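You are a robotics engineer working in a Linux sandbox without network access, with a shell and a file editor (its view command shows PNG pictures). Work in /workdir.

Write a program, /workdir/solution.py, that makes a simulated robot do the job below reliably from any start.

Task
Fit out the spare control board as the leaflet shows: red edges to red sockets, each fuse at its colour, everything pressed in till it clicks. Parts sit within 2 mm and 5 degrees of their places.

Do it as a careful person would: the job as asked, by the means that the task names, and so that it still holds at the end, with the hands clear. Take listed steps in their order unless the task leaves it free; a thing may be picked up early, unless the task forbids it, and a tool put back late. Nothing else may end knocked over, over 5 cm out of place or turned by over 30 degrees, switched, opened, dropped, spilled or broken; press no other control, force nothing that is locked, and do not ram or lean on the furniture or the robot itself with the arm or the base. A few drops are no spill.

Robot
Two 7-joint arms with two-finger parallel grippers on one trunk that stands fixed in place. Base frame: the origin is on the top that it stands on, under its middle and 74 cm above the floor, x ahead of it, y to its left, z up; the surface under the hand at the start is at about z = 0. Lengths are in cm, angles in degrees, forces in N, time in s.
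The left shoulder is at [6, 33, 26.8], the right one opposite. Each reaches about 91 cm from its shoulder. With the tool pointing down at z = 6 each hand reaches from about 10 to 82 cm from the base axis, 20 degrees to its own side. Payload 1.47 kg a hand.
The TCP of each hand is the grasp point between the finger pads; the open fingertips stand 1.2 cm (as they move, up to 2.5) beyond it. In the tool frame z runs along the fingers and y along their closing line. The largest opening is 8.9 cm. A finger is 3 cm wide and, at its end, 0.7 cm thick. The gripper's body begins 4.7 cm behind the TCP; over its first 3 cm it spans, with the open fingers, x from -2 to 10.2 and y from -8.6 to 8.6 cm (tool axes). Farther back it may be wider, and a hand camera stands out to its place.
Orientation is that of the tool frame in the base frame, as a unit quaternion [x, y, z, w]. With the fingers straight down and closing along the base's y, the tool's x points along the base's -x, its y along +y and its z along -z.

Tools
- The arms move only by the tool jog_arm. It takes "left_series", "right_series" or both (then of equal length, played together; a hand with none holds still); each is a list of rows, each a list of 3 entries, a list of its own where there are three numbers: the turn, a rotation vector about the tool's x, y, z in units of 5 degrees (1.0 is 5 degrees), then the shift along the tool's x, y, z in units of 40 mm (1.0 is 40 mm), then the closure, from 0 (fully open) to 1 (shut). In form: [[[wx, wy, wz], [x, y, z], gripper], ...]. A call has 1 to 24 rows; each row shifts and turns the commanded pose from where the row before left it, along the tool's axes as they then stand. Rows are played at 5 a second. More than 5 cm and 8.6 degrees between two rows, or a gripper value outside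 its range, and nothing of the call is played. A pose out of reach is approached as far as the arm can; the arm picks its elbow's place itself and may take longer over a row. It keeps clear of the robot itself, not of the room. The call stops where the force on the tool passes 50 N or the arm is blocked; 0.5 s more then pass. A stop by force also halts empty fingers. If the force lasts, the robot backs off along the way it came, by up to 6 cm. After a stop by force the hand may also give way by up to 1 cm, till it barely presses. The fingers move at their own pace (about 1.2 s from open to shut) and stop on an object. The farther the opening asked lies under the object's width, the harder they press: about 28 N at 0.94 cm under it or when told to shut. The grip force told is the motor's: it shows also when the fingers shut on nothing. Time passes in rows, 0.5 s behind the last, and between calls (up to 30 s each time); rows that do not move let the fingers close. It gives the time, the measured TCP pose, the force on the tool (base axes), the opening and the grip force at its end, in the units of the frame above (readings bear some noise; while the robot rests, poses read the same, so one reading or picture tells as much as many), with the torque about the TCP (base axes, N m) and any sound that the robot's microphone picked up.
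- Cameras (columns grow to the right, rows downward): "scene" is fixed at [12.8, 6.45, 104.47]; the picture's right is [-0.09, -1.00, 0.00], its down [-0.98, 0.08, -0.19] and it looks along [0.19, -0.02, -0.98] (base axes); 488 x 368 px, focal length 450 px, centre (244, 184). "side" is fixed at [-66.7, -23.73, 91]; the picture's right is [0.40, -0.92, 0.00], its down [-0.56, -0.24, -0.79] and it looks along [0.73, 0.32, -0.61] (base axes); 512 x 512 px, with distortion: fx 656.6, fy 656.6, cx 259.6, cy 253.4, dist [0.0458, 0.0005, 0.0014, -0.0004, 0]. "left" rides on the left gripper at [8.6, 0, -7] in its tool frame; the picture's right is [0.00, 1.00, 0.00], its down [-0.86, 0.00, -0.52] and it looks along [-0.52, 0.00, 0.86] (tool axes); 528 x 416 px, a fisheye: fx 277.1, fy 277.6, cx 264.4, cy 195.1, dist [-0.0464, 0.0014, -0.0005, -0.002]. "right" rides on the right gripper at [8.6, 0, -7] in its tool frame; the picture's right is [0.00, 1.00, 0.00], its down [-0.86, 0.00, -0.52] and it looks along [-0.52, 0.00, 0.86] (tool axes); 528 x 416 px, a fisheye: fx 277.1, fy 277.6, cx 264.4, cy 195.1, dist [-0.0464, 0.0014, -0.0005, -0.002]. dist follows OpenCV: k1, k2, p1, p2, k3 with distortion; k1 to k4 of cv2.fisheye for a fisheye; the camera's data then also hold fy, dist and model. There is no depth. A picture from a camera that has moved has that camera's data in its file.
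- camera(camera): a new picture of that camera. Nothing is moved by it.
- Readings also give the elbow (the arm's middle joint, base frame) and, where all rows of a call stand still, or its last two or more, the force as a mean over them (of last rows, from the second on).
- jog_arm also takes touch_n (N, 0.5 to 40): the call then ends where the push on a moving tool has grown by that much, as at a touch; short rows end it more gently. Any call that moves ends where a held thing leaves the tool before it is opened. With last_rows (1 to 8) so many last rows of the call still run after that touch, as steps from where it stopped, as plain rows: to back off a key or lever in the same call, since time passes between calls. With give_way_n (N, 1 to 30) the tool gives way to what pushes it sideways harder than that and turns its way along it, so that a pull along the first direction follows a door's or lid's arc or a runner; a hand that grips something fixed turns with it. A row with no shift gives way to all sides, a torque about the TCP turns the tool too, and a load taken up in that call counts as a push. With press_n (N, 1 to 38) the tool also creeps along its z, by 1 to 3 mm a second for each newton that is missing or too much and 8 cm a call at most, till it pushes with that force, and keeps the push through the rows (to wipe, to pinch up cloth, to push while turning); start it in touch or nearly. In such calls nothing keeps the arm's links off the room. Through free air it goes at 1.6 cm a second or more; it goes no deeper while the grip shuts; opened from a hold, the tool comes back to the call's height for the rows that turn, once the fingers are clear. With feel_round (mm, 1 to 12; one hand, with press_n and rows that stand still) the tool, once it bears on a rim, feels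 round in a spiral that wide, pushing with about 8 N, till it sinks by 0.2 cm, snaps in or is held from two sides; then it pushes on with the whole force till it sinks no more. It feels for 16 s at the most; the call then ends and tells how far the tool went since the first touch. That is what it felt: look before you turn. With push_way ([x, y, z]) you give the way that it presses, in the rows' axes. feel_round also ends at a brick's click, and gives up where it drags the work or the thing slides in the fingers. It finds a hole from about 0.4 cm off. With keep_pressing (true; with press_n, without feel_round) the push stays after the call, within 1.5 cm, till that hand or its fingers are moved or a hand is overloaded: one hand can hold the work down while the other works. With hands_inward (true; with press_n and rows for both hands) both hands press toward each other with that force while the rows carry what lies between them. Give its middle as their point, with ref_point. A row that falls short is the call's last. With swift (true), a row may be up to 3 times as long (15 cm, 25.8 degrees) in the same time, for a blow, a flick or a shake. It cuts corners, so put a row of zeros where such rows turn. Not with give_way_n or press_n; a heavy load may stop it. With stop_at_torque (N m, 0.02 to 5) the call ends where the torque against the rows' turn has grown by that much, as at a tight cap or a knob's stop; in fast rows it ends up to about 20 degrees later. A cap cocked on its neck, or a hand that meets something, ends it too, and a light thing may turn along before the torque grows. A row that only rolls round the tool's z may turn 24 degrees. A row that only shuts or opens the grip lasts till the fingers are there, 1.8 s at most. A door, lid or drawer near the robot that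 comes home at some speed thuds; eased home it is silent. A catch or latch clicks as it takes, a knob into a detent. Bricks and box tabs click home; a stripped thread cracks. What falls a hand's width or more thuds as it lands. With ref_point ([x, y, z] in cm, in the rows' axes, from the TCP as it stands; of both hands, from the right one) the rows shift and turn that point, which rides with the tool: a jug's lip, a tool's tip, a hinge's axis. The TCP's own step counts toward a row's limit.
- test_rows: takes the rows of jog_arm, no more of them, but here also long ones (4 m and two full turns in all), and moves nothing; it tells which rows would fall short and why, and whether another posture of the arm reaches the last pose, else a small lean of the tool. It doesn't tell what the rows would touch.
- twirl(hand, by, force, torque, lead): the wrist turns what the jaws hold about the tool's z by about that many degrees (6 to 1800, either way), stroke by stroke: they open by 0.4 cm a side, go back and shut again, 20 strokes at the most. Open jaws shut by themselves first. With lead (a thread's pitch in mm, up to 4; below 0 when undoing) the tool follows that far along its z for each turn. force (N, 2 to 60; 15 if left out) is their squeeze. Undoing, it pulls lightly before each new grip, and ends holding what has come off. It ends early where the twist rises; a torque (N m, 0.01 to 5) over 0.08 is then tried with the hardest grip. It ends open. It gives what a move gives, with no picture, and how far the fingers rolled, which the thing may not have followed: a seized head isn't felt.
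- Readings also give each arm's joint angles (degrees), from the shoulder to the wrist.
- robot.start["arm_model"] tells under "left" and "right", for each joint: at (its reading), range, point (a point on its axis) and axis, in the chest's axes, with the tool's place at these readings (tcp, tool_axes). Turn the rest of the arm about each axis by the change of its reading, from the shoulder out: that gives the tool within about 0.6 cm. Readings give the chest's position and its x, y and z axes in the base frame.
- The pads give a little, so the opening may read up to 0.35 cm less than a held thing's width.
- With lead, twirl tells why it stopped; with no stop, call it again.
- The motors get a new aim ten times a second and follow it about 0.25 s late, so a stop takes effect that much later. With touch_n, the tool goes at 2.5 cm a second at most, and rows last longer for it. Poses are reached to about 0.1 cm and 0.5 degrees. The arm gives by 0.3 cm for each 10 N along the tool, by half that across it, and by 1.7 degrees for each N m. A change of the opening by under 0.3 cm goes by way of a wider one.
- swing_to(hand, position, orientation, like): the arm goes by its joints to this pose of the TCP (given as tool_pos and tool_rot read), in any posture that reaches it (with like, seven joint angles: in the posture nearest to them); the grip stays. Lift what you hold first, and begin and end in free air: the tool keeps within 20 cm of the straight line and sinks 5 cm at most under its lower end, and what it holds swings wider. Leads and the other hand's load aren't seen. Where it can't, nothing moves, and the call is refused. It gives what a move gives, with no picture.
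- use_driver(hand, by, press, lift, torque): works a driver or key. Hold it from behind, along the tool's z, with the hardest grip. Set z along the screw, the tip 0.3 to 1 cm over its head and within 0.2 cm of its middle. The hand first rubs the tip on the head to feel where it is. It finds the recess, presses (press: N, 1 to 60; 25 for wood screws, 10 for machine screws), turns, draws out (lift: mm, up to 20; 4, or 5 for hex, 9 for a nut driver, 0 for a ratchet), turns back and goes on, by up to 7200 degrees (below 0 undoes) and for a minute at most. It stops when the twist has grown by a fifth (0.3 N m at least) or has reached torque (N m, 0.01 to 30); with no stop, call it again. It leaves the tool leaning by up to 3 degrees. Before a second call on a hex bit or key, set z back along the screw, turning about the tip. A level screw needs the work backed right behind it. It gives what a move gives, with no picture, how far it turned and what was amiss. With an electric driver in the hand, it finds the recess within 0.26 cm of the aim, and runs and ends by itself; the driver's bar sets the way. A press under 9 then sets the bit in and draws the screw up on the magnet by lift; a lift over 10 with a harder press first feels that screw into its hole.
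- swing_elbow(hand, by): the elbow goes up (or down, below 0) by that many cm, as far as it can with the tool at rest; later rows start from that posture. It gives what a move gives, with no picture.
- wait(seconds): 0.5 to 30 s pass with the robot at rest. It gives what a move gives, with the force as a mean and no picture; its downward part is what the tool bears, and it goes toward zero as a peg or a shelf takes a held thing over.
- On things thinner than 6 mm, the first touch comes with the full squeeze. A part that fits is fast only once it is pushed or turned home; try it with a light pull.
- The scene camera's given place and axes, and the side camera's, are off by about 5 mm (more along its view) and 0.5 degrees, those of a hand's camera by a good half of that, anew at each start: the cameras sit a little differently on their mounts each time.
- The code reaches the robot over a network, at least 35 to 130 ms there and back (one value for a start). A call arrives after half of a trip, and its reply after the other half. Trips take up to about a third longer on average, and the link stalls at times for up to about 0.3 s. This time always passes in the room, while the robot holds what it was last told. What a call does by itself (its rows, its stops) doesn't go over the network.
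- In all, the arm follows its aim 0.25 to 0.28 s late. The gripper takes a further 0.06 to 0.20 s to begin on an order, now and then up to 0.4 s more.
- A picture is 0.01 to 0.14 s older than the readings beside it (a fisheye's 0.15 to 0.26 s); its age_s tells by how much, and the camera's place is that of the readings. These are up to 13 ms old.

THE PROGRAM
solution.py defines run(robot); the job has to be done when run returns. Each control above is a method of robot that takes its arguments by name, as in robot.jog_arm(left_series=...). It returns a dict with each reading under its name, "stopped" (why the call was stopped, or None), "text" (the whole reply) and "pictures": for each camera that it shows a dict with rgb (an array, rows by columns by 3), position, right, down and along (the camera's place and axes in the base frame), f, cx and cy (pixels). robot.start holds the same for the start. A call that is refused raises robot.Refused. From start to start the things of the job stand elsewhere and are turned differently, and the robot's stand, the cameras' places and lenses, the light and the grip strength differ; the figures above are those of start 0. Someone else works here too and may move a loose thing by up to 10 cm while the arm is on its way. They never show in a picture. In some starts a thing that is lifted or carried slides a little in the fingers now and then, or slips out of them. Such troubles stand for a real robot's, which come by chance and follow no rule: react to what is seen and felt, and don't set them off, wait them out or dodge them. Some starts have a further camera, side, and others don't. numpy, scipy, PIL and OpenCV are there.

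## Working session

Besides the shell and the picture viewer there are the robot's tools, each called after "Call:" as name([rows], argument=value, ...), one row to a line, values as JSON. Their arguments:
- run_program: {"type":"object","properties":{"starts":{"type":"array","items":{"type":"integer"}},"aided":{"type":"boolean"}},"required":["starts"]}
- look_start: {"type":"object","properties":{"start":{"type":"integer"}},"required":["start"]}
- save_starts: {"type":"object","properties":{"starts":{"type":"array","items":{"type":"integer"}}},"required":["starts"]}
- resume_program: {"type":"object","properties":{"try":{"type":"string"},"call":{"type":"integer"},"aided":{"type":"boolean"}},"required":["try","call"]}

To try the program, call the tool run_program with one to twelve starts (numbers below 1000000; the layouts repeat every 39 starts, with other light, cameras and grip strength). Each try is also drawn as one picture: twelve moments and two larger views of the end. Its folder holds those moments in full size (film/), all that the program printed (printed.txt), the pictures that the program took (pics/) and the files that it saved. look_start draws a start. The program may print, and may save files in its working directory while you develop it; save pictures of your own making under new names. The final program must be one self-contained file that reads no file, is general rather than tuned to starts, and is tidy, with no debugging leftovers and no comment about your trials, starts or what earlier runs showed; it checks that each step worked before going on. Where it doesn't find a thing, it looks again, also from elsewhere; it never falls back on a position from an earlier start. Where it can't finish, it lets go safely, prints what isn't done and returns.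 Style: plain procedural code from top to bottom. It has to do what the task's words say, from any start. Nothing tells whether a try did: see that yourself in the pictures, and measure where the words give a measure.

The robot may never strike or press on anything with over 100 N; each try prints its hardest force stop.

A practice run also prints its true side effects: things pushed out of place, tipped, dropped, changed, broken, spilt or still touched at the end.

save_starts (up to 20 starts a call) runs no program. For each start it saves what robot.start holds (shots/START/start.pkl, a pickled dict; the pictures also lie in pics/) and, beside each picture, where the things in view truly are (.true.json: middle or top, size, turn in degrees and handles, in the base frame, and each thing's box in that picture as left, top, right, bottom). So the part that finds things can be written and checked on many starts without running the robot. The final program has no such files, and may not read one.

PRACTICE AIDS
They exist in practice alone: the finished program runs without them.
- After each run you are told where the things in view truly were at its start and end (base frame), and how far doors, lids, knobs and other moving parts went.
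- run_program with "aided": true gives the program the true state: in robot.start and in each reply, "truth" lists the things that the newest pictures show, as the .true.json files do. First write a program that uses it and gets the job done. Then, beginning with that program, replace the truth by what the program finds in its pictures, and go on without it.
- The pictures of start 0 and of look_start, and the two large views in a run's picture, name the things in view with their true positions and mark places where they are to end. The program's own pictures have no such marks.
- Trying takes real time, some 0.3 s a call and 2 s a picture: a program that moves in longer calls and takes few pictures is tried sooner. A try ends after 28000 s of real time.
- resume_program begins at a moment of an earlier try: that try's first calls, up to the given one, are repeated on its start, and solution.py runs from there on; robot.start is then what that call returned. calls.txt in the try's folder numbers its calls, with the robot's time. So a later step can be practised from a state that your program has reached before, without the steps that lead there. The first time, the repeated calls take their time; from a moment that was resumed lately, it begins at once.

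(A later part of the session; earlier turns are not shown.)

```bash
cd /workdir && cat src/models.py src/grasp.py src/plan.py
```

```text
# ---------------------------------------------------------------- the things, as boxes (cm)
# Each part has its origin under its middle at the tips of its pins, with its red edge toward -x.
# The board's x runs to the right as seen from its front, its y toward the leaflet.

COLOURS = {
    "blue": (0.14, 0.2, 0.7), "gold": (0.7, 0.47, 0.06), "sky": (0.13, 0.42, 0.72), "yellow": (0.8, 0.65, 0.1),
    "red": (0.68, 0.14, 0.14), "green": (0.2, 0.58, 0.25), "plug": (0.12, 0.4, 0.15), "purple": (0.25, 0.17, 0.45),
    "orange": (0.7, 0.28, 0.07), "white": (0.7, 0.7, 0.68), "black": (0.1, 0.1, 0.1), "steel": (0.65, 0.65, 0.65),
    "pin": (0.55, 0.4, 0.15), "solder": (0.7, 0.6, 0.35), "red hole": (0.25, 0.03, 0.03),
    "black hole": (0.03, 0.03, 0.03), "chip": (0.16, 0.16, 0.16), "pcb": (0.1, 0.32, 0.2),
    "shade": (0.2, 0.2, 0.2), "plate": (0.38, 0.39, 0.41), "grey": (0.56, 0.56, 0.57), "paper": (0.72, 0.7, 0.66)}
PITCH, PCB_TOP, SOCKET_TOP = 0.254, 1.56, 2.39
DRIVER_XS = (-5.7, -3.6, -1.5, 0.6, 2.7)
FUSE_YS = (-0.8, -2.4, -4.0)
FUSES = {"red": "red fuse", "sky": "blue fuse", "yellow": "yellow fuse"}
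# The board's pin sockets: (colour, x, y, pins).
SOCKETS = ([(colour, x + side, 2.5, 8) for x in DRIVER_XS for colour, side in (("red", -0.635), ("black", 0.635))]
           + [("red", -6.2, -2.6, 13), ("black", -1.6, -2.6, 10), ("red", 0.81, -2.6, 7), ("black", 2.59, -2.6, 7)])


def block(material, x, y, width, depth, z0, z1):
    return (material, x - width / 2, x + width / 2, y - depth / 2, y + depth / 2, z0, z1)


def spaced(count, pitch):
    return (np.arange(count) - (count - 1) / 2) * pitch


def ring(material, x, y, width, depth, wall, z0, z1):
    return ([block(material, x + side * (width - wall) / 2, y, wall, depth, z0, z1) for side in (-1, 1)]
            + [block(material, x, y + side * (depth - wall) / 2, width, wall, z0, z1) for side in (-1, 1)])


def module_boxes(colour, width, depth, edge, row_x, pins):
    """A small circuit board with a red edge, standing on a red and a black row of pins."""
    boxes = [block(colour, 0, 0, width, depth, 0.85, 1.0), block("red", (edge - width) / 2, 0, edge, depth, 1.0, 1.005)]
    for material, x, count in zip(("red", "black"), (-row_x, row_x), pins):
        boxes.append(block(material, x, 0, 0.24, count * PITCH - 0.01, 0.6, 0.85))
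        for y in spaced(count, PITCH):
            boxes += [block("pin", x, y, 0.045, 0.045, 0, 0.6), block("solder", x, y, 0.08, 0.08, 1.0, 1.03)]
    return boxes


def heatsink_boxes(colour, width, depth, top, fins):
    return ([block(colour, 0, 0, width, depth, 1.0, 1.29)]
            + [block(colour, x, 0, 0.094, depth, 1.29, top) for x in spaced(fins, (width - 0.094) / (fins - 1))])


def board_boxes():
    boxes = [block("plate", 0.11, 0, 19.92, 13.14, 0, 0.58), block("pcb", 0.11, 0, 16.42, 10.45, 1.4, PCB_TOP),
             block("shade", 0.11, 0, 16, 10, 0.58, 1.4)]
    for colour, x, y, pins in SOCKETS:
        length = pins * PITCH + 0.135
        boxes += ring(colour, x, y, 0.39, length, 0.08, PCB_TOP, SOCKET_TOP)
        boxes += [block(colour, x, y + rib, 0.38, 0.06, PCB_TOP, SOCKET_TOP - 0.07) for rib in spaced(pins - 1, PITCH)]
        boxes.append(block(colour + " hole", x, y, 0.37, length - 0.02, PCB_TOP, SOCKET_TOP - 0.09))
    boxes += [block("chip", x, 0.86, 0.5, 0.4, PCB_TOP, PCB_TOP + 0.03) for x in DRIVER_XS]
    for x in (-7.15, 4.15):
        boxes += ring("black", x, 2.5, 0.71, 2.78, 0.13, PCB_TOP, 2.18)
    boxes += ring("green", 6.3, 2.7, 2.49, 1.37, 0.11, PCB_TOP, 2.48) + [("green", 5.1, 5.75, 2.97, 3.35, PCB_TOP, 2.4)]
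    for y, colour in zip(FUSE_YS, FUSES):
        boxes += ring("black", 6.2, y, 2.05, 0.65, 0.2, PCB_TOP, SOCKET_TOP)
        boxes += [block("black hole", 6.2, y, 2.0, 0.6, PCB_TOP, SOCKET_TOP - 0.05),
                  block(colour, 4.79, y, 0.6, 0.6, PCB_TOP, PCB_TOP + 0.01)]
    return boxes


def make_model(boxes, solids=None):
    """A drawable model from rows of (material, x0, x1, y0, y1, z0, z1); solids are its coarser shape."""
    spans = np.array([box[1:] for box in boxes], float).reshape(-1, 3, 2)
    lo, hi = spans.min(2), spans.max(2)
    names = sorted({box[0] for box in boxes})
    coarse = np.array([box[1:] for box in solids or boxes], float).reshape(-1, 3, 2)
    return {"lo": lo, "hi": hi, "corners": lo[:, None] + SIGNS * (hi - lo)[:, None],
            "bounds": (lo.min(0), hi.max(0)), "names": names,
            "material": np.array([names.index(box[0]) for box in boxes]),
            "colours": np.array([COLOURS[name] for name in names], float),
            "centres": coarse.mean(2), "halves": np.ptp(coarse, axis=2) / 2}


def make_models():
    solid = lambda *sizes: block("", *sizes)
    models = {}
    for kind, colour in (("axis driver", "blue"), ("extruder driver", "gold")):
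        models[kind] = make_model(
            module_boxes("white", 1.51, 2.02, 0.2, 0.635, (8, 8)) + heatsink_boxes(colour, 1.09, 1.38, 2.18, 5),
            [solid(0, 0, 1.52, 2.03, 0.6, 1.0), solid(0, 0, 1.1, 1.4, 1.0, 2.2), solid(0, 0, 1.34, 1.86, 0, 0.6)])
    for colour, kind in FUSES.items():
        models[kind] = make_model(
            [block(colour, 0, 0, 1.88, 0.48, 0.64, 1.81)] + [block("steel", x, 0, 0.5, 0.07, 0, 0.64) for x in (-0.47, 0.47)],
            [solid(0, 0, 1.9, 0.5, 0.64, 1.82), solid(0, 0, 1.46, 0.08, 0, 1.82)])
    models["terminal block"] = make_model(
        [block("green", 0, 0, 2.28, 1.28, 0.9, 2.24), ("plug", -0.5, 1.05, -0.485, 0.485, 0, 0.9),
         ("plug", -1.05, -0.5, -0.485, 0.17, 0, 0.9)]
        + [block("black", x, -0.64, 0.33, 0.01, 1.22, 1.71) for x in spaced(4, 0.51)]
        + [block("steel", x, 0.1, 0.25, 0.25, 2.24, 2.25) for x in spaced(4, 0.51)],
        [solid(0, 0, 2.3, 1.3, 0.9, 2.25), solid(0, 0, 2.1, 0.97, 0, 0.9)])
    models["radio module"] = make_model(
        module_boxes("black", 2.09, 2.8, 0.24, 0.89, (7, 7)) + [block("steel", 0, -0.3, 1.42, 1.74, 1.0, 1.42)],
        [solid(0, 0, 2.1, 2.8, 0.85, 1.0), solid(0, -0.3, 1.44, 1.76, 1.0, 1.42), solid(0, 0, 2.03, 1.8, 0, 0.85)])
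    models["host module"] = make_model(
        module_boxes("purple", 5.49, 3.97, 0.31, 2.3, (13, 10)) + heatsink_boxes("steel", 3.39, 2.99, 2.1, 11),
        [solid(0, 0, 5.5, 4.0, 0.85, 1.0), solid(0, 0, 3.4, 3.0, 1.0, 2.1), solid(0, 0, 4.85, 3.3, 0, 0.85)])
    fan = [block("orange", 0, 0, 11.88, 4.18, 2.73, 2.98)]
    for side in (-1, 1):
        fan += [block("orange", side * 5.65, 0, 0.58, 4.18, 0.6, 2.73), block("orange", side * 5.65, 0, 0.3, 2.4, 0, 0.6),
                block("black", side * 2.6, 0, 3.98, 3.98, 2.98, 3.98)]
    models["fan bridge"] = make_model(fan)
    plate = block("grey", 0, 0, 17, 11, 0, 0.52)
    models["driver holder"] = make_model(
        [plate] + [block("grey", 2.78 * k, 2.8 if k % 2 else -2.8, 1.02, 1.8, 0.5, 1.32) for k in range(-2, 3)])
    models["module holder"] = make_model(
        [plate, block("grey", -3.85, 2.45, 4.3, 3, 0.5, 1.35), block("grey", 4.78, 2.45, 1.55, 2.2, 0.5, 1.35)]
        + [block("grey", 2.22 + x, -3.1, 2.3, 0.8, 0.5, 1.41) for x in spaced(3, 4.03)])
    models["board"] = make_model(
        board_boxes(),
        [solid(0.11, 0, 19.95, 13.15, 0, 0.65), solid(0.11, 0, 16.45, 10.45, 0.6, PCB_TOP + 0.03), solid(6.3, 2.7, 2.5, 1.4, 1, 2.48)]
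        + [solid(x, y, 0.42, pins * PITCH + 0.14, 1, SOCKET_TOP) for _, x, y, pins in SOCKETS]
        + [solid(x, 2.5, 0.72, 2.8, 1, 2.2) for x in (-7.15, 4.15)]
        + [solid(6.2, y, 2.06, 0.66, 1, SOCKET_TOP) for y in FUSE_YS])
    return models


SIGNS = np.array([[x, y, z] for x in (0, 1) for y in (0, 1) for z in (0, 1)])
MODELS = make_models()

BENCH = (make_model([("grey", -300, 300, -300, 300, -20, 0)]), np.eye(4))

# The ways to grip each kind: (number of the solid, axis along which the fingers close).
GRIPS = {"axis driver": [(1, 1), (1, 0), (0, 1), (0, 0)], "extruder driver": [(1, 1), (1, 0), (0, 1), (0, 0)],
         **{kind: [(0, 0), (0, 1), (1, 2)] for kind in FUSES.values()},
         "terminal block": [(0, 0), (0, 1)], "radio module": [(0, 1), (0, 0)],
         "host module": [(1, 1), (1, 0), (0, 1)], "fan bridge": [(0, 1)]}
# The leaflet's steps: kind, seated place on the board, and height of the rim that the pins meet first.
STEPS = ([("axis driver", (x, 2.5, 1.8), SOCKET_TOP) for x in DRIVER_XS[:4]]
         + [("extruder driver", (DRIVER_XS[4], 2.5, 1.8), SOCKET_TOP)]
         + [(kind, (6.2, y, 1.75), SOCKET_TOP) for kind, y in zip(FUSES.values(), FUSE_YS)]
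         + [("terminal block", (6.3, 2.7, 1.57), 2.48), ("radio module", (1.7, -2.6, 1.8), SOCKET_TOP),
            ("host module", (-3.9, -2.6, 1.8), SOCKET_TOP), ("fan bridge", (-1.5, 2.5, 1.58), 2.18)])
EITHER_WAY_ROUND = (*FUSES.values(), "fan bridge")
# ---------------------------------------------------------------- choosing grasps

SLACK = 0.8


def solids_near(things, point, reach, grow=0.0):
    """Axes, centres and half sizes of those solids of (model, pose) pairs that come this near the point."""
    axes = np.concatenate([np.broadcast_to(T[:3, :3], (len(model["halves"]), 3, 3)) for model, T in things])
    centres = np.concatenate([apply(T, model["centres"]) for model, T in things])
    halves = np.concatenate([model["halves"] for model, _ in things]) + [grow, grow, 0]
    outside = np.abs(((point - centres)[:, None] @ axes)[:, 0]) - halves
    near = np.linalg.norm(np.maximum(outside, 0), axis=1) < reach
    return axes[near], centres[near], halves[near]


def separation(poses, model, solids):
    """Gaps (poses, solids) between a model in these poses and each solid; below 0 where they overlap."""
    axes, centres, halves = (np.float32(array) for array in solids)
    poses = np.float32(poses)
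    own = axes.transpose(0, 2, 1) @ poses[:, None, :3, :3]
    offsets = (centres - poses[:, None, :3, 3]) @ poses[:, :3, :3]
    straight = np.broadcast_to(np.eye(3, dtype=np.float32), own.shape)
    crossed = np.cross(straight[:, :, :, None], own[:, :, None]).reshape(*own.shape[:2], 9, 3)
    lengths = np.linalg.norm(crossed, axis=-1, keepdims=True)
    ways = np.concatenate([straight, own, np.where(lengths > 0.01, crossed / (lengths + 1e-9), straight[:, :, :1])], 2)
    reach = (np.abs(ways @ own.swapaxes(2, 3)) * halves[:, None]).sum(-1, keepdims=True)
    between = (ways * offsets[:, :, None]).sum(-1, keepdims=True) - np.tensordot(ways, np.float32(model["centres"]), (3, 1))
    return (np.abs(between) - np.tensordot(np.abs(ways), np.float32(model["halves"]), (3, 1)) - reach).max(2).min(-1)


def risk_of(gaps):
    return (2 * np.exp(-np.maximum(gaps, 0) / 0.07) + 30 * np.maximum(-gaps, 0)).sum(-1)


def finger_sweep(width):
    """The room that the fingers take as they shut on something this wide, or open from it."""
    tip, inner, outer = finger_tip(width), width / 2, (width + SLACK) / 2
    return make_model([("black", -half, half, side * inner, side * (outer + thick), tip - 4.5, tip - back)
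                       for side in (-1, 1) for half, thick, back in ((1.5, 0.62, 0), (0.8, 1.3, 0.7))])


def grip_frames(model, solid, axis, samples):
    """Tool frames in the part's frame for rows of (angle about the closing line, sideways shift, depth)."""
    closing, first, second = np.roll(np.eye(3), -axis, 0)
    angle = np.radians(samples[:, :1])
    along = np.cos(angle) * first + np.sin(angle) * second
    across = np.cross(closing, along)
    tools = np.tile(np.eye(4), (len(samples), 1, 1))
    tools[:, :3, 0], tools[:, :3, 1], tools[:, :3, 2] = across, closing, along
    tools[:, :3, 3] = (model["centres"][solid] + across * samples[:, 1:2]
                       + along * (samples[:, 2:3] - finger_tip(2 * model["halves"][solid, axis])))
    return tools


def hold_cost(model, solid, axis, tools):
    """Low where the pads cover much of the solid's faces, near the line along which the part is pressed in."""
    centre, half = model["centres"][solid], model["halves"][solid]
    steps = [np.linspace(-1, 1, int(np.clip(half[i] * 16, 3, 40))) if i != axis else [0] for i in range(3)]
    face = centre + grid(*steps).reshape(-1, 3) * half
    local = (face - tools[:, None, :3, 3]) @ tools[:, :3, :3]
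    behind = finger_tip(2 * half[axis]) - local[..., 2]
    inside = np.minimum(1.5 - np.abs(local[..., 0]), np.minimum(behind, 2.6 - behind))
    bite = inside.max(1)
    weights = np.clip(inside / 0.15, 0, 1) + 1e-9
    weights /= weights.sum(1, keepdims=True)
    middle = weights @ face
    spread = np.sqrt((weights * ((face - middle[:, None]) ** 2).sum(-1)).sum(1))
    lever = np.linalg.norm(middle[:, :2], axis=1)
    return (1.5 * np.exp(-np.maximum(bite - 0.15, 0) / 0.12) + 20 * np.maximum(0.15 - bite, 0) + 0.2 / (np.maximum(bite, 0) + 0.3)
            + 0.1 / (spread + 0.05) + np.minimum(0.6 * (lever / (spread + 0.3)) ** 2, 4))


def lean_cost(tools):
    lean = np.degrees(np.arccos(np.clip(-tools[:, 2, 2], -1, 1)))
    return (lean / 60) ** 2 + (np.maximum(lean - 61, 0) / 3) ** 2 + 3 * tools[:, 2, 1] ** 2


def find_grasps(kind, start, end):
    """Grasps that fit the part at both ends of a move, each end a pose and the solids round it; best first."""
    model, grasps, random = MODELS[kind], [], state["random"]
    for solid, axis in GRIPS[kind]:
        width = 2 * model["halves"][solid, axis]
        fingers = finger_sweep(width)
        wider = np.abs(model["centres"][:, axis] - model["centres"][solid, axis]) + model["halves"][:, axis] > width / 2 + 0.02
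        own = (np.tile(np.eye(3), (wider.sum(), 1, 1)), model["centres"][wider], model["halves"][wider])
        best = np.c_[np.arange(0, 360, 10.0), np.zeros((36, 3))]
        tools = grip_frames(model, solid, axis, best)
        best = best[np.maximum(lean_cost(start[0] @ tools), lean_cost(end[0] @ tools)) < 12]
        angles = best[:, :1].copy()
        for spread in (1, 0.5, 0.25, 0.12, 0.06, 0.03) * bool(len(best)):
            samples = best[:, None] + random.normal(0, spread * np.array([12, 1.2, 0.8, 0.3]), (len(best), 32, 4))
            samples[:, 0] = best
            samples[..., 0] = np.clip(samples[..., 0], angles - 5, angles + 5)
            samples[..., 3] = np.clip(samples[..., 3], 0, 0.3)
            flat = samples.reshape(-1, 4)
            tools = grip_frames(model, solid, axis, flat)
            first, last = start[0] @ tools, end[0] @ tools
            last[:, 2, 3] += flat[:, 3]
            costs = hold_cost(model, solid, axis, tools) + lean_cost(first) + lean_cost(last) + 5 * flat[:, 3]
            for poses, solids in ((tools, own), (first, start[1]), (last, end[1])):
                costs += risk_of(separation(poses, fingers, solids))
            rows = np.arange(len(best)) * 32 + costs.reshape(-1, 32).argmin(1)
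            best, chosen = flat[rows], zip(costs[rows], tools[rows], flat[rows, 3])
        for cost, tool, short in chosen if len(best) else []:
            grasps += [{"cost": cost, "tool": tool @ flip, "width": width, "solid": solid, "axis": axis, "short": short}
                       for flip in (np.eye(4), HALF_TURN) if cost < 10]
    return sorted(grasps, key=lambda grasp: grasp["cost"])[:24]
# ---------------------------------------------------------------- planning a move: grasp, hand and where to


def note_obstacles():
    """Lists, as boxes, all the low things that the arms must keep off."""
    things = scenery()
    if "map" in state:
        layers = state["map"]["layers"]
        for layer, half, height in ((layers[..., 0], 1.0, 2.2), (hue_layer(layers, "fan bridge"), 2.5, 4.0)):
            stray = make_model([block("grey", 0, 0, 2 * half, 2 * half, -0.7, height - 0.7)])
            things += [(stray, frame(None, point)) for point in map_peaks(layer, 0.6, 0.35)[0][:25]]
    state["low boxes"] = [(T @ frame(None, middle_of(model)), np.subtract(*model["bounds"][::-1]) / 2) for model, T in things]


def place_among(kind, pose, things, grow=0.0):
    return pose, solids_near([BENCH] + things, apply(pose, middle_of(MODELS[kind])), min(radius_of(kind), 3.5) + 4.5, grow)


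def arm_options(hand, tools, width):
    """For each tool pose, what it costs the arm to be there, and its postures."""
    knuckles = [[0, side * (width / 2 + 1.5), -3.5, 2.0] for side in (-1, 1)]
    found = find_postures(hand, tools, knuckles, parked_posture(other_hand(hand)), 0.4, 10)
    return np.array([0.35 * min(costs, default=np.inf) for _, costs in found]), [postures for postures, _ in found]


def with_hands(grasps, poses):
    """Those grasps, each with a hand, that an arm can make with the part in all these poses; best first."""
    moves = []
    for hand in HANDS:
        options = [dict(grasp, hand=hand, postures=[]) for grasp in grasps]
        for pose in poses:
            if options:
                costs, postures = arm_options(hand, [pose @ option["tool"] for option in options], options[0]["width"])
                options = [dict(option, cost=option["cost"] + cost, postures=option["postures"] + [found])
                           for option, cost, found in zip(options, costs, postures) if cost < np.inf]
        moves += options
    for move in moves:
        move["cost"] += 0.25 * (move["hand"] != state["active"]) + state["random"].uniform(0, 0.01 + 0.5 * state["setbacks"])
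    return sorted(moves, key=lambda move: move["cost"])


def seat_poses(kind, place):
    seat = state["board"] @ frame(None, place)
    return [seat, seat @ HALF_TURN] if kind in EITHER_WAY_ROUND else [seat]


def plan_fitting(part, place):
    """The best way to take the part straight to its seat, or None."""
    kind, others, moves = part["kind"], scenery([part]), []
    start = place_among(kind, part["pose"], others, 0.08)
    for seat in seat_poses(kind, place):
        grasps = find_grasps(kind, start, place_among(kind, seat, others))
        moves += [dict(move, goal=seat, fitting=True) for move in with_hands(grasps, [part["pose"], seat])]
    return min(moves, key=lambda move: move["cost"], default=None)


def resting_pose(kind, up):
    model, rot = MODELS[kind], tilting(np.array(up, float), UP)
    return frame(rot, -rot @ middle_of(model) * [1, 1, 0] - (bounding_corners(model) @ rot[2]).min() * UP)


def free_spots(part, count):
    """Frames on bare bench, turned at random, with room for the part and the fingers; and what each costs."""
    chart = state["map"]
    points = chart["points"][::3, ::3] * [1, 1, 0]
    bare = chart["inside"] & (chart["weight"] > 0.15) & (blur(chart["layers"][..., 0].copy(), 1) < 0.25)
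    room = cv2.distanceTransform(np.pad(bare, 1).astype(np.uint8), cv2.DIST_L2, 5)[1:-1:3, 1:-1:3] * CELL
    for model, T in scenery([part]):
        lo, hi = model["bounds"]
        room = np.minimum(room, box_distance(points, [(T @ frame(None, (lo + hi) / 2), (hi - lo) / 2)]))
    room -= radius_of(part["kind"])
    costs = np.maximum(5 - room, 0) / 3 + sum(np.linalg.norm(points - T[:3, 3], axis=-1) for T in (part["pose"], state["board"])) / 80
    points, costs = points[room > 2.2], costs[room > 2.2]
    chosen = np.argsort(costs + state["random"].exponential(2.5, len(costs)))[:count]
    return np.array([frame(turn("z", 137.5 * i), points[k]) for i, k in enumerate(chosen)]), costs[chosen]


def best_at_spots(moves, poses):
    """For each of the part's poses, the cheapest of a few of these moves, its cost and its postures there."""
    few = [move for hand in HANDS for move in [move for move in moves if move["hand"] == hand][:2]]
    options = [arm_options(move["hand"], poses @ move["tool"], move["width"]) for move in few]
    table = np.array([move["cost"] + costs for move, (costs, _) in zip(few, options)])
    return table.min(0), [(few[k], options[k][1][i]) for i, k in enumerate(table.argmin(0))]


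def plan_setting_down(part, place):
    """The best way to lay the part on a free spot so that it is easier to fit from there, or None."""
    kind, others = part["kind"], scenery([part])
    start = place_among(kind, part["pose"], others, 0.08)
    spots, spot_costs = free_spots(part, 48)
    stages = [[(0, 1, 0), (0, -1, 0)]] if kind in FUSES.values() else [[UP], [(1, 0, 0), (-1, 0, 0), (0, 1, 0), (0, -1, 0)]]
    moves = []
    for stage, ups in enumerate(stages if len(spots) else []):
        for up in ups:
            rest = place_among(kind, resting_pose(kind, up), [])
            first = with_hands(find_grasps(kind, start, rest), [part["pose"]])
            if not first:
                continue
            if stage:
                second = with_hands(find_grasps(kind, rest, place_among(kind, resting_pose(kind, UP), []))[:1], [])
            else:
                second = sorted((move for seat in seat_poses(kind, place) for move in with_hands(
                    find_grasps(kind, rest, place_among(kind, seat, others)), [seat])), key=lambda move: move["cost"])
            if second:
                costs, chosen = best_at_spots(first, spots @ rest[0])
                costs = costs + spot_costs + best_at_spots(second, spots @ rest[0])[0] + 4 * stage
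                move, postures = chosen[costs.argmin()]
                moves += [dict(move, cost=costs.min(), goal=spots[costs.argmin()] @ rest[0], fitting=False,
                               postures=move["postures"] + [postures])] * bool(costs.min() < np.inf)
        if moves:
            break
    return min(moves, key=lambda move: move["cost"], default=None)


def plan_move(part, place):
    note_obstacles()
    direct = plan_fitting(part, place)
    if direct is not None and direct["cost"] < 5:
        return direct
    return min(filter(None, [direct, plan_setting_down(part, place)]), key=lambda move: move["cost"], default=None)
```

```bash
cd /workdir && cat src/finding.py src/job.py
```

```text
# ---------------------------------------------------------------- looking round

TILT_COSTS = {"above": {-31: 0, -15: 0.7, 0: 2}, "close": {15: 0, 0: 0.4, 28: 0.8, -20: 1.2}, "board": {0: 0, 15: 1, -15: 1}}


def sight_cost(cameras, target):
    """Low for camera places from which nothing known stands before the target."""
    ways = cameras - target
    lengths = np.linalg.norm(ways, axis=1)[:, None, None]
    points = target + ways[:, None] / lengths * (2.5 + (lengths - 2.5) * np.linspace(0, 1, 14)[:, None] ** 1.5)
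    fixed = np.vstack([TRUNK_BALLS] + [state["arms"][hand]["column"] for hand in HANDS])
    tall = np.minimum(box_distance(points, state["walls"]).min(1), ball_gap(points, np.zeros(14), fixed))
    return 8 * (tall < 0.3) + 1.5 * (box_distance(points, state["low boxes"]).min(1) < 0)


def view_of(target, distance, manner, earlier=(), hands=HANDS, spread=45):
    """A picture of the target, from a side that the earlier views have not had; None if no hand gets near."""
    off_axis = np.radians({"above": 31, "close": 22, "board": 15}[manner])
    azimuths = np.arange(0, 360, 30) + state["random"].uniform(0, 30)
    turns = [turn("z", azimuth) @ POINT_DOWN @ turn("y", -tilt) for tilt in TILT_COSTS[manner] for azimuth in azimuths]
    lens = state["camera_in_tool"]["left"][:3, 3]
    for reach in (distance, distance + 8, distance + 18):
        local = lens + reach * np.array([-np.sin(off_axis), 0, np.cos(off_axis)])
        poses = np.array([frame(rot, target - rot @ local) for rot in turns])
        cameras = poses[:, :3, :3] @ lens + poses[:, :3, 3]
        penalties = np.repeat(list(TILT_COSTS[manner].values()), len(azimuths)) + sight_cost(cameras, target)
        for view in earlier:
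            alike = np.clip((cameras - target) @ unit(view["camera"][:3, 3] - target) / reach, -1, 1)
            penalties += np.maximum(0, spread - np.degrees(np.arccos(alike))) / 3
        options = []
        for hand in sorted(hands, key=lambda hand: hand != state["active"]):
            if not options or options[0][0] > 4.5:
                found = find_postures(hand, poses, [[0, 0, 0.8, 2.6]], parked_posture(other_hand(hand)), 1.2, 7)
                for T, (postures, costs), penalty in zip(poses, found, penalties):
                    way = np.abs((postures - joints_of(hand)) * [1, 1, 1, 1, 0.7, 0.7, 0.4]).max(1) / 60
                    totals = 0.6 * costs + way + penalty + 1.0 * (hand != state["active"])
                    options += [(totals.min(), hand, T, postures[np.argsort(totals)])] if len(totals) and penalty < 8 else []
                options.sort(key=lambda option: option[0])
        for _, hand, T, postures in options[:3]:
            take_up(hand)
            if state["closure"][hand] < 1:
                set_gap(hand, 0)
            if travel(hand, T, postures):
                return look(hand)
    return None


def note_room(views):
    """Finds the leaflet anew, and lists it with the walls that stand round the bench."""
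    board, leaflet = state["board"], find_leaflet(views)
    state["leaflet"] = leaflet
    state["walls"] = [(board @ frame(None, [0, 92, 0]), np.array([300, 50, 300])),
                      (board @ frame(None, [-111, 0, 0]), np.array([50, 300, 300])),
                      (board @ frame(None, [95, 32, 13]), np.array([28, 12, 14])),
                      (leaflet @ PANEL @ frame(None, [0, 16.2, -0.2]), np.array([21, 16.3, 0.5])),
                      (leaflet @ frame(None, [0, 5, 6.7]), np.array([21, 5, 6.6]))]


def first_look():
    """Finds the board and the leaflet, with the hands high and their cameras turned this way and that."""
    views = [make_view(name, picture) for name, picture in state["readings"]["pictures"].items()]
    for hand in HANDS:
        state["closure"][hand] = 1.0
    wrist = frame(None, [0, 0, -17])
    raised = {hand: shifted(T, max(0, 30 - T[2, 3]) * UP) for hand, T in state["tool"].items()}
    for pitch, roll in ((35, 0), (10, 25), (10, -25), (-20, 0)):
        for hand in HANDS:
            jog(hand, raised[hand] @ wrist @ frame(turn("x", roll) @ turn("y", pitch)) @ inverse(wrist), step=3)
            views.append(look(hand))
        state["board"] = find_board(views)
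        if state["board"] is not None:
            note_room(views)
            return views
    return None


def calibrate_hand(hand):
    views = []
    for _ in range(3):
        view = view_of(apply(state["board"], [0, 0, 1.5]), 15, "board", views, [hand], 30)
        if view is not None:
            sight_board(view, [(ROUGH, 5), (MEDIUM, 4), (FINE, 5)])
            calibrate()
            views.append(view)
    return views


def survey(views, first_time=False):
    """Looks over the whole bench, finds the holders and maps what else lies there."""
    for hand, places in zip(HANDS, ([(-27, -12), (-27, 10), (0, 10)], [(0, -14), (27, -12), (27, 10)])):
        if first_time:
            views += calibrate_hand(hand)
        views += filter(None, [view_of(apply(state["board"], [x, y, 0]), 30, "above") for x, y in places])
    views = [view for view in views if view["name"] in HANDS]
    for view in views:
        view["camera"] = view["nominal"] @ state["mount"][view["name"]]
    note_room(views)
    state["holders"], state["tried"] = find_holders(views), []
    clear_map()
    update_map(views)
    note_obstacles()


def glance(at):
    """Maps the surroundings of a place anew."""
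    update_map(list(filter(None, [view_of(at * [1, 1, 0], 30, "above")])))
    note_obstacles()


def settled(kind, T):
    """The pose levelled, where it is nearly so, and set on what it lies on."""
    model = MODELS[kind]
    middle = apply(T, middle_of(model))
    rot = T[:3, :3] @ tilting(unit(T[2, :3] * (np.abs(T[2, :3]) > 0.075)), T[2, :3])
    poses = np.array([frame(rot, middle - rot @ middle_of(model) + rise * UP) for rise in np.arange(-0.34, 0.35, 0.02)])
    ground = solids_near([BENCH] + scenery(state["parts"]), middle, radius_of(kind) + 4)
    free = separation(poses, model, ground).min(1) > -0.015
    return poses[free.argmax() or len(poses) // 2]


def refit(part, views, spread):
    """Fits a part that lies still to new views, and tells whether it is there."""
    kind, T, screens = part["kind"], part["pose"], scenery([part])
    for levels in ([(ROUGH, 3), (MEDIUM, 3)], [(FINE, 4)]):
        T = settled(kind, T)
        T = fit(MODELS[kind], T, views, levels, (T, 30 * firmness_of([spread, spread, 0.04], [2, 2, 40 * spread])), screens)[0]
    verdict = judge(kind, T, views, screens)
    trace("refit", part, (T, verdict))
    if verdict["good"]:
        part["pose"] = T
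    return verdict["good"]


def loose_parts():
    return [part for part in state["parts"] if not part["seated"]]


def forget(part):
    state["parts"] = [other for other in state["parts"] if other is not part]


def lose(part, at):
    """Notes that a part is not where it was thought to be, and where to look for it first."""
    forget(part)
    state["hints"].append(np.array(at))
    state["tried"] = [place for place in state["tried"] if np.linalg.norm(place - at) > 15]


def still_wanted(kind):
    return sum(step[0] == kind for step in STEPS) - sum(part["kind"] == kind and part["seated"] for part in state["parts"])


def identify(views, near):
    """The part that best explains the strange thing near this point, or None."""
    steps = np.arange(-2, 2.1, 0.1)
    points = grid(near[0] + steps, near[1] + steps, near[2:])[:, :, 0]
    areas = np.mean([[sampled(view, layer * view["judged"], points).sum() / 100 for layer in cv2.split(view["strange"])]
                     for view in views], 0)
    best, most = None, 0
    for kind in KEY_COLOURS:
        least = 0.0 if kind == "radio module" else 0.25 * min(1.0, 0.3 * areas[0]) + 0.4 * areas[1:].max()
        if still_wanted(kind) and hue_layer(areas, kind) >= least and (best is None or kind != "radio module" or most < 0):
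            T = recognise(views, near, kind)
            verdict = judge(kind, T, views, scenery())
            trace("identify", (kind, near, areas), (T, verdict))
            part = {"kind": kind, "pose": T, "seated": False}
            apart_from_known = all(np.linalg.norm(centre_of(part) - centre_of(other)) > 1 for other in state["parts"])
            if verdict["good"] and verdict["gain"] > most and apart_from_known:
                best, most = part, verdict["gain"]
    return best


def inspect(at, size=1.5):
    """Looks closely at a place from two sides, and brings what is known of the things there up to date."""
    views = []
    state["tried"].append(at)
    for _ in range(2):
        views += filter(None, [view_of(at, 13 + 1.6 * size, "close", views)])
    if len(views) < 2:
        return
    for holder in state["holders"]:
        if np.abs(apply(inverse(holder["pose"]), at)[:2] / (11, 8)).max() < 1:
            T, share = fit_flat(MODELS[holder["kind"]], holder["pose"], views, scenery([holder]))
            holder["pose"] = T if share > 0.15 else holder["pose"]
    for part in loose_parts():
        if np.linalg.norm((centre_of(part) - at)[:2]) < 4 and not refit(part, views, 0.2):
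            forget(part)
    update_map(views)
    done = []
    for _ in range(4):
        peaks = [peak for peak in map_peaks(state["map"]["layers"][..., 0], 0.5, 0.15)[0]
                 if np.linalg.norm((peak - at)[:2]) < 3.5 + size and all(np.linalg.norm(peak - other) > 1.5 for other in done)]
        if not peaks:
            break
        peak = min(peaks, key=lambda peak: np.linalg.norm(peak - at))
        part = identify(views, peak)
        if part is None or np.linalg.norm(centre_of(part) - peak) < radius_of(part["kind"]):
            done.append(peak)
        if part is not None:
            same = [other for other in loose_parts() if other["kind"] == part["kind"]]
            if len(same) >= still_wanted(part["kind"]):
                forget(same[0])
            state["parts"].append(part)
            refit(part, views, 0.1)
            update_map(views)
    for part in loose_parts():
        part["inspected"] = part.get("inspected") or np.linalg.norm((centre_of(part) - at)[:2]) < 1 + 1.2 * size
    note_obstacles()


def likeliest_place(kind):
    """Where on the map a part of this kind most likely lies, and how likely."""
    layers, sigma = state["map"]["layers"], 0.45 * radius_of(kind)
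    own = hue_layer(layers, kind)
    layer = 0.6 * layers[..., 0] + own - 0.5 * layers[..., 1:].max(-1) if kind == "radio module" else own + 0.1 * layers[..., 0]
    places, heights = map_peaks(layer, sigma, 0.02)
    for place in state["tried"]:
        heights = heights * np.where(np.linalg.norm((places - place)[:, :2], axis=1) < 2.5, 0.15, 1)
    return (places[heights.argmax()], heights.max()) if len(places) else (None, 0)


def least_seen_place():
    chart = state["map"]
    local = apply(inverse(state["board"]), chart["points"])
    unseen = chart["inside"] * np.exp(-chart["weight"] / 0.15) * (np.abs(local[..., :2]) < (44, 26)).all(-1)
    unseen = blur(unseen, 3 / CELL) * state["random"].uniform(0.5, 1, unseen.shape)
    return chart["points"].reshape(-1, 3)[unseen.argmax()]


def find_part(kind):
    """A loose part of this kind, seen from close by; None if it is nowhere to be found."""
    for attempt in range(1, 25):
        known = [part for part in loose_parts() if part["kind"] == kind]
        for part in known:
            if part.get("inspected"):
                return part
        place, likelihood = likeliest_place(kind)
        if known:
            known[0]["inspected"] = True
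            inspect(centre_of(known[0]), radius_of(kind))
        elif state["hints"]:
            glance(state["hints"].pop())
        elif attempt % 10 == 0:
            survey([])
        elif place is None or (likelihood < 0.1 and attempt % 2):
            glance(least_seen_place())
        else:
            inspect(place, radius_of(kind))
    return None
# ---------------------------------------------------------------- taking, fitting and laying down parts


def raised(tool, height):
    """The tool pose this much higher, along the steepest way that keeps the fingers beside what they grip."""
    return shifted(tool, height * unit(UP - tool[2, 1] * tool[:3, 1]))


def hover(hand, tool, postures):
    """Brings the tool to a stand above this pose, in a posture from which it can go straight down to it."""
    take_up(hand)
    goal = raised(tool, 5.5)
    above, reached = solve_postures(hand, goal, postures)
    above = above[reached][:4]
    return travel(hand, goal, above[np.argsort(np.abs(above - joints_of(hand)).max(1) / 100 + np.arange(len(above)) / 2)])


def back_off(hand, height=5.0):
    jog(hand, raised(state["tool"][hand], height), step=1.5, touch_n=15)


def holds(hand, move):
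    return -0.4 < state["readings"][hand + "_finger_gap"] - move["width"] < 0.3


def let_go(hand, move, part):
    """Opens the fingers a little and lifts them clear."""
    part["pose"] = state["tool"][hand] @ part["in_hand"]
    set_gap(hand, move["width"] + SLACK)
    state["held"][hand] = None
    state["parts"].append(part)
    back_off(hand)


def pick(part, move):
    """Takes the part and lifts it; tells whether it is in the hand."""
    hand, model = move["hand"], MODELS[part["kind"]]
    if not hover(hand, part["pose"] @ move["tool"], move["postures"][0]):
        return False
    set_gap(hand, move["width"] + SLACK)
    for height, spread in ((4.0, 0.25), (1.0, 0.08)):
        stopped = jog(hand, raised(part["pose"] @ move["tool"], height), touch_n=6)["stopped"]
        if stopped or not refit(part, [look(hand)], spread):
            back_off(hand, 5.5 - height)
            lose(part, centre_of(part))
            return False
    goal = part["pose"] @ move["tool"]
    jog(hand, raised(goal, 0.5), raised(goal, -0.04), step=0.25, touch_n=5, rest=1)
    trace("at grasp", hand, goal)
    if apart(state["tool"][hand], goal)[0] < 0.4:
        set_gap(hand, 0)
    if not holds(hand, move):
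        set_gap(hand, move["width"] + SLACK)
        back_off(hand)
        lose(part, centre_of(part))
        return False
    in_hand = inverse(state["tool"][hand]) @ part["pose"]
    gripped = model["centres"][move["solid"]]
    rot = tilting(in_hand[:3, move["axis"]], [0, 1, 0]) @ in_hand[:3, :3]
    part["in_hand"] = frame(rot, apply(in_hand, gripped) * [1, 0, 1] - rot @ gripped)
    part["rise"] = state["tool"][hand][2, :3]
    forget(part)
    state["held"][hand] = part
    note_obstacles()
    back_off(hand)
    return True


def measure_held(hand, part, height=None):
    """Looks where the part sits in the fingers; height is that of its pins, if they bear on something.

    Gives the view, or None if the part is not recognised.
    """
    view, kind = look(hand), part["kind"]
    model, tool, screens = MODELS[kind], view["tool"], scenery()
    known = tool @ part["in_hand"]
    to_tool = np.kron(np.eye(2), tool[:3, :3].T)
    loose = 30 * to_tool.T @ firmness_of([0.4, 0.06, 0.4], [1.5, 12, 1.5]) @ to_tool
    T = fit(model, known, [view], [(ROUGH, 4), (MEDIUM, 4)], (known, loose), screens, 20)[0]
    ray = unit(apply(T, middle_of(model)) - view["camera"][:3, 3])
    slid = np.linalg.norm(np.cross(ray, apply(T, middle_of(model)) - apply(known, middle_of(model))))
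    way, depth_spread = tool[:3, :3] @ part["rise"], 0.04 + max(0, slid - 0.1)
    if height is not None:
        way, depth_spread, known = UP, 0.04, shifted(known, (height - known[2, 3]) * UP)
    loose[:3, :3] += 30 * np.outer(way, way) / depth_spread ** 2
    T = fit(model, T, [view], [(MEDIUM, 2), (FINE, 5)], (known, loose), screens)[0]
    verdict = judge(kind, T, [view], screens)
    trace("held", part, (inverse(tool) @ T, slid, verdict))
    if verdict["share"] < 0.3:
        return None
    part["in_hand"] = inverse(tool) @ T
    return view


def board_in(view, screens=()):
    """The board's pose as this view shows it."""
    anchor = (state["board"], 50 * firmness_of([0.08, 0.08, 0.04], 0.15))
    return fit(MODELS["board"], state["board"], [view], [(MEDIUM, 2), (FINE, 3)], anchor, scenery()[1:] + list(screens))[0]


def insert(part, move, rim):
    """Lines the held part up over its seat and pushes it in; tells how far above its seat it ended."""
    hand, seat = move["hand"], move["goal"]
    on_board, entry = inverse(state["board"]) @ seat, rim - seat[2, 3]
    goal, clicks = seat @ inverse(part["in_hand"]), state["clicks"]
    for height in (2.2, 0.35, 0.35, 0.35):
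        jog(hand, shifted(goal, (entry + height) * UP), step=0.6, touch_n=8)
        view = measure_held(hand, part) if holds(hand, move) else None
        if view is None:
            return None
        seen = board_in(view, [(MODELS[part["kind"]], view["tool"] @ part["in_hand"])])
        goal = seen @ on_board @ inverse(part["in_hand"])
        trace("over seat", hand, (goal, seen))
        if height > 1 or apart(shifted(goal, (view["tool"] - goal)[2, 3] * UP), view["tool"])[0] > 0.25:
            continue
        jog(hand, shifted(goal, (entry + 0.1) * UP), shifted(goal, -0.3 * UP), step=0.1, touch_n=12, rest=1)
        left = (state["tool"][hand] - goal)[2, 3]
        trace("pushed", hand, goal)
        if state["clicks"] > clicks or left < entry - 0.3:
            return left
        if measure_held(hand, part, rim - 0.03) is not None:
            goal = seen @ on_board @ inverse(part["in_hand"])
        jog(hand, shifted(state["tool"][hand], 0.6 * UP), touch_n=8)
    return None


def set_down(part, move, pose):
    """Lowers the held part to this pose till it touches, and lets go."""
    hand = move["hand"]
    goal = pose @ inverse(part["in_hand"])
    jog(hand, raised(goal, 1.5), touch_n=5)
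    if measure_held(hand, part) is not None:
        goal = pose @ inverse(part["in_hand"])
    jog(hand, raised(goal, 0.4), raised(goal, -0.5), step=0.2, touch_n=3)
    let_go(hand, move, part)


def press_home(part):
    """Presses on the part with the shut fingertips; tells whether it clicked."""
    model, clicks = MODELS[part["kind"]], state["clicks"]
    top = apply(part["pose"], model["bounds"][1] * UP)
    fingers = make_model(finger_boxes(0)[:2] + finger_boxes(0)[3:5])
    tools = np.array([frame(turn("z", heading(part["pose"]) + yaw) @ POINT_DOWN, top + finger_tip(0) * UP) for yaw in range(0, 360, 30)])
    risks = risk_of(separation(tools, fingers, solids_near([BENCH] + scenery([part]), top, 5)))
    grasps = [{"cost": risk, "tool": inverse(part["pose"]) @ tool, "width": 0} for risk, tool in zip(risks, tools)]
    for move in with_hands(grasps, [part["pose"]])[:2]:
        hand, goal = move["hand"], part["pose"] @ move["tool"]
        if hover(hand, goal, move["postures"][0]):
            set_gap(hand, 0)
            jog(hand, shifted(goal, UP), touch_n=6)
            look(hand)
            jog(hand, shifted(goal, 0.3 * UP), shifted(goal, -1.5 * UP), step=0.15, touch_n=20)
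            back_off(hand)
            break
    return state["clicks"] > clicks


def off_seat(part, seat):
    """Sideways distance, height and angle of the part from its seat."""
    middle = middle_of(MODELS[part["kind"]])
    offset = apply(part["pose"], middle) - apply(seat, middle)
    return np.linalg.norm(offset[:2]), offset[2], apart(part["pose"], seat)[1]


def check_seated(part, seat, views):
    """Measures a part that was put in its seat; tells whether it sits true."""
    model, screens = MODELS[part["kind"]], scenery([part])
    anchor = (seat, 30 * firmness_of([0.3, 0.3, 0.06 if len(views) == 1 else 0.5], 8))
    part["pose"] = fit(model, part["pose"], views, [(ROUGH, 3), (MEDIUM, 3), (FINE, 4)], anchor, screens)[0]
    sideways, height, angle = off_seat(part, seat)
    verdict = judge(part["kind"], part["pose"], views, screens)
    trace("seated", part, (sideways, height, angle, verdict))
    return verdict["share"] > 0.3 and sideways < 0.2 and height < 0.2 and angle < 5


def finish_seating(part, move, clicked):
    """Checks the released part, and presses it home if need be; tells whether it sits in its seat."""
    seat = move["goal"]
    if clicked and check_seated(part, seat, [look(move["hand"])]):
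        return True
    for attempt in range(3):
        views = []
        for _ in range(2):
            views += filter(None, [view_of(centre_of(part), 13 + 1.6 * radius_of(part["kind"]), "close", views)])
        if check_seated(part, seat, views) and (clicked or attempt == 2):
            return True
        sideways, height, angle = off_seat(part, seat)
        if attempt == 2 or sideways > 0.4 or height > 0.7 or angle > 18:
            return False
        clicked = press_home(part) or clicked


def carry(part, move, rim):
    """Takes the part to its seat or to a better spot; tells whether it now sits in its seat."""
    hand, origin, clicks = move["hand"], part["pose"], state["clicks"]
    if not pick(part, move):
        return False
    there = holds(hand, move) and hover(hand, move["goal"] @ inverse(part["in_hand"]), move["postures"][1])
    if there and not move["fitting"]:
        set_down(part, move, move["goal"])
        return False
    if there and insert(part, move, rim) is not None:
        let_go(hand, move, part)
        if finish_seating(part, move, state["clicks"] > clicks):
            part.update(seated=True, pose=move["goal"])
            return True
        lose(part, centre_of(part))
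        return False
    jog(hand, rest=4)
    if holds(hand, move):
        back_off(hand, 4.0 * there)
        hover(hand, origin @ inverse(part["in_hand"]), move["postures"][0])
    if holds(hand, move):
        set_down(part, move, origin)
    else:
        state["held"][hand] = None
        lose(part, state["tool"][hand][:3, 3])
    return False


def fit_part(kind, place, rim):
    """Finds a part of this kind and fits it in its place; tells whether that worked."""
    for attempt in range(12):
        state["setbacks"] = max(0, attempt - 1)
        part = find_part(kind)
        if part is None:
            return False
        move = plan_move(part, place)
        trace("plan", part, move)
        if move is None:
            lose(part, centre_of(part))
        elif carry(part, move, rim):
            return True
    return False


def prepare(robot):
    state.clear()
    state.update(robot=robot, readings=dict(robot.start), random=np.random.default_rng(0), clicks=0, setbacks=0,
                 active="left", parts=[], holders=[], hints=[], tried=[], closure={hand: 0.0 for hand in HANDS},
                 held={hand: None for hand in HANDS}, mount={hand: np.eye(4) for hand in HANDS},
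                 sightings={hand: [] for hand in HANDS})
    state["tool"] = {hand: tool_pose(hand) for hand in HANDS}
    state["arms"] = {hand: read_arm_model(hand) for hand in HANDS}
    state["camera_in_tool"] = {hand: inverse(tool_pose(hand)) @ camera_frame(robot.start["pictures"][hand]) for hand in HANDS}


def run(robot):
    prepare(robot)
    views = first_look()
    if views is None:
        print("The board was not found; nothing is fitted.")
        return
    note_obstacles()
    state["parking"] = {hand: choose_parking(hand) for hand in HANDS}
    survey(views, first_time=True)
    del views
    for number, step in enumerate(STEPS):
        if not fit_part(*step):
            print("Not fitted:", ", ".join(kind for kind, _, _ in STEPS[number:]))
            break
    else:
        print("All parts are fitted.")
    for hand in HANDS:
        park(hand)
```

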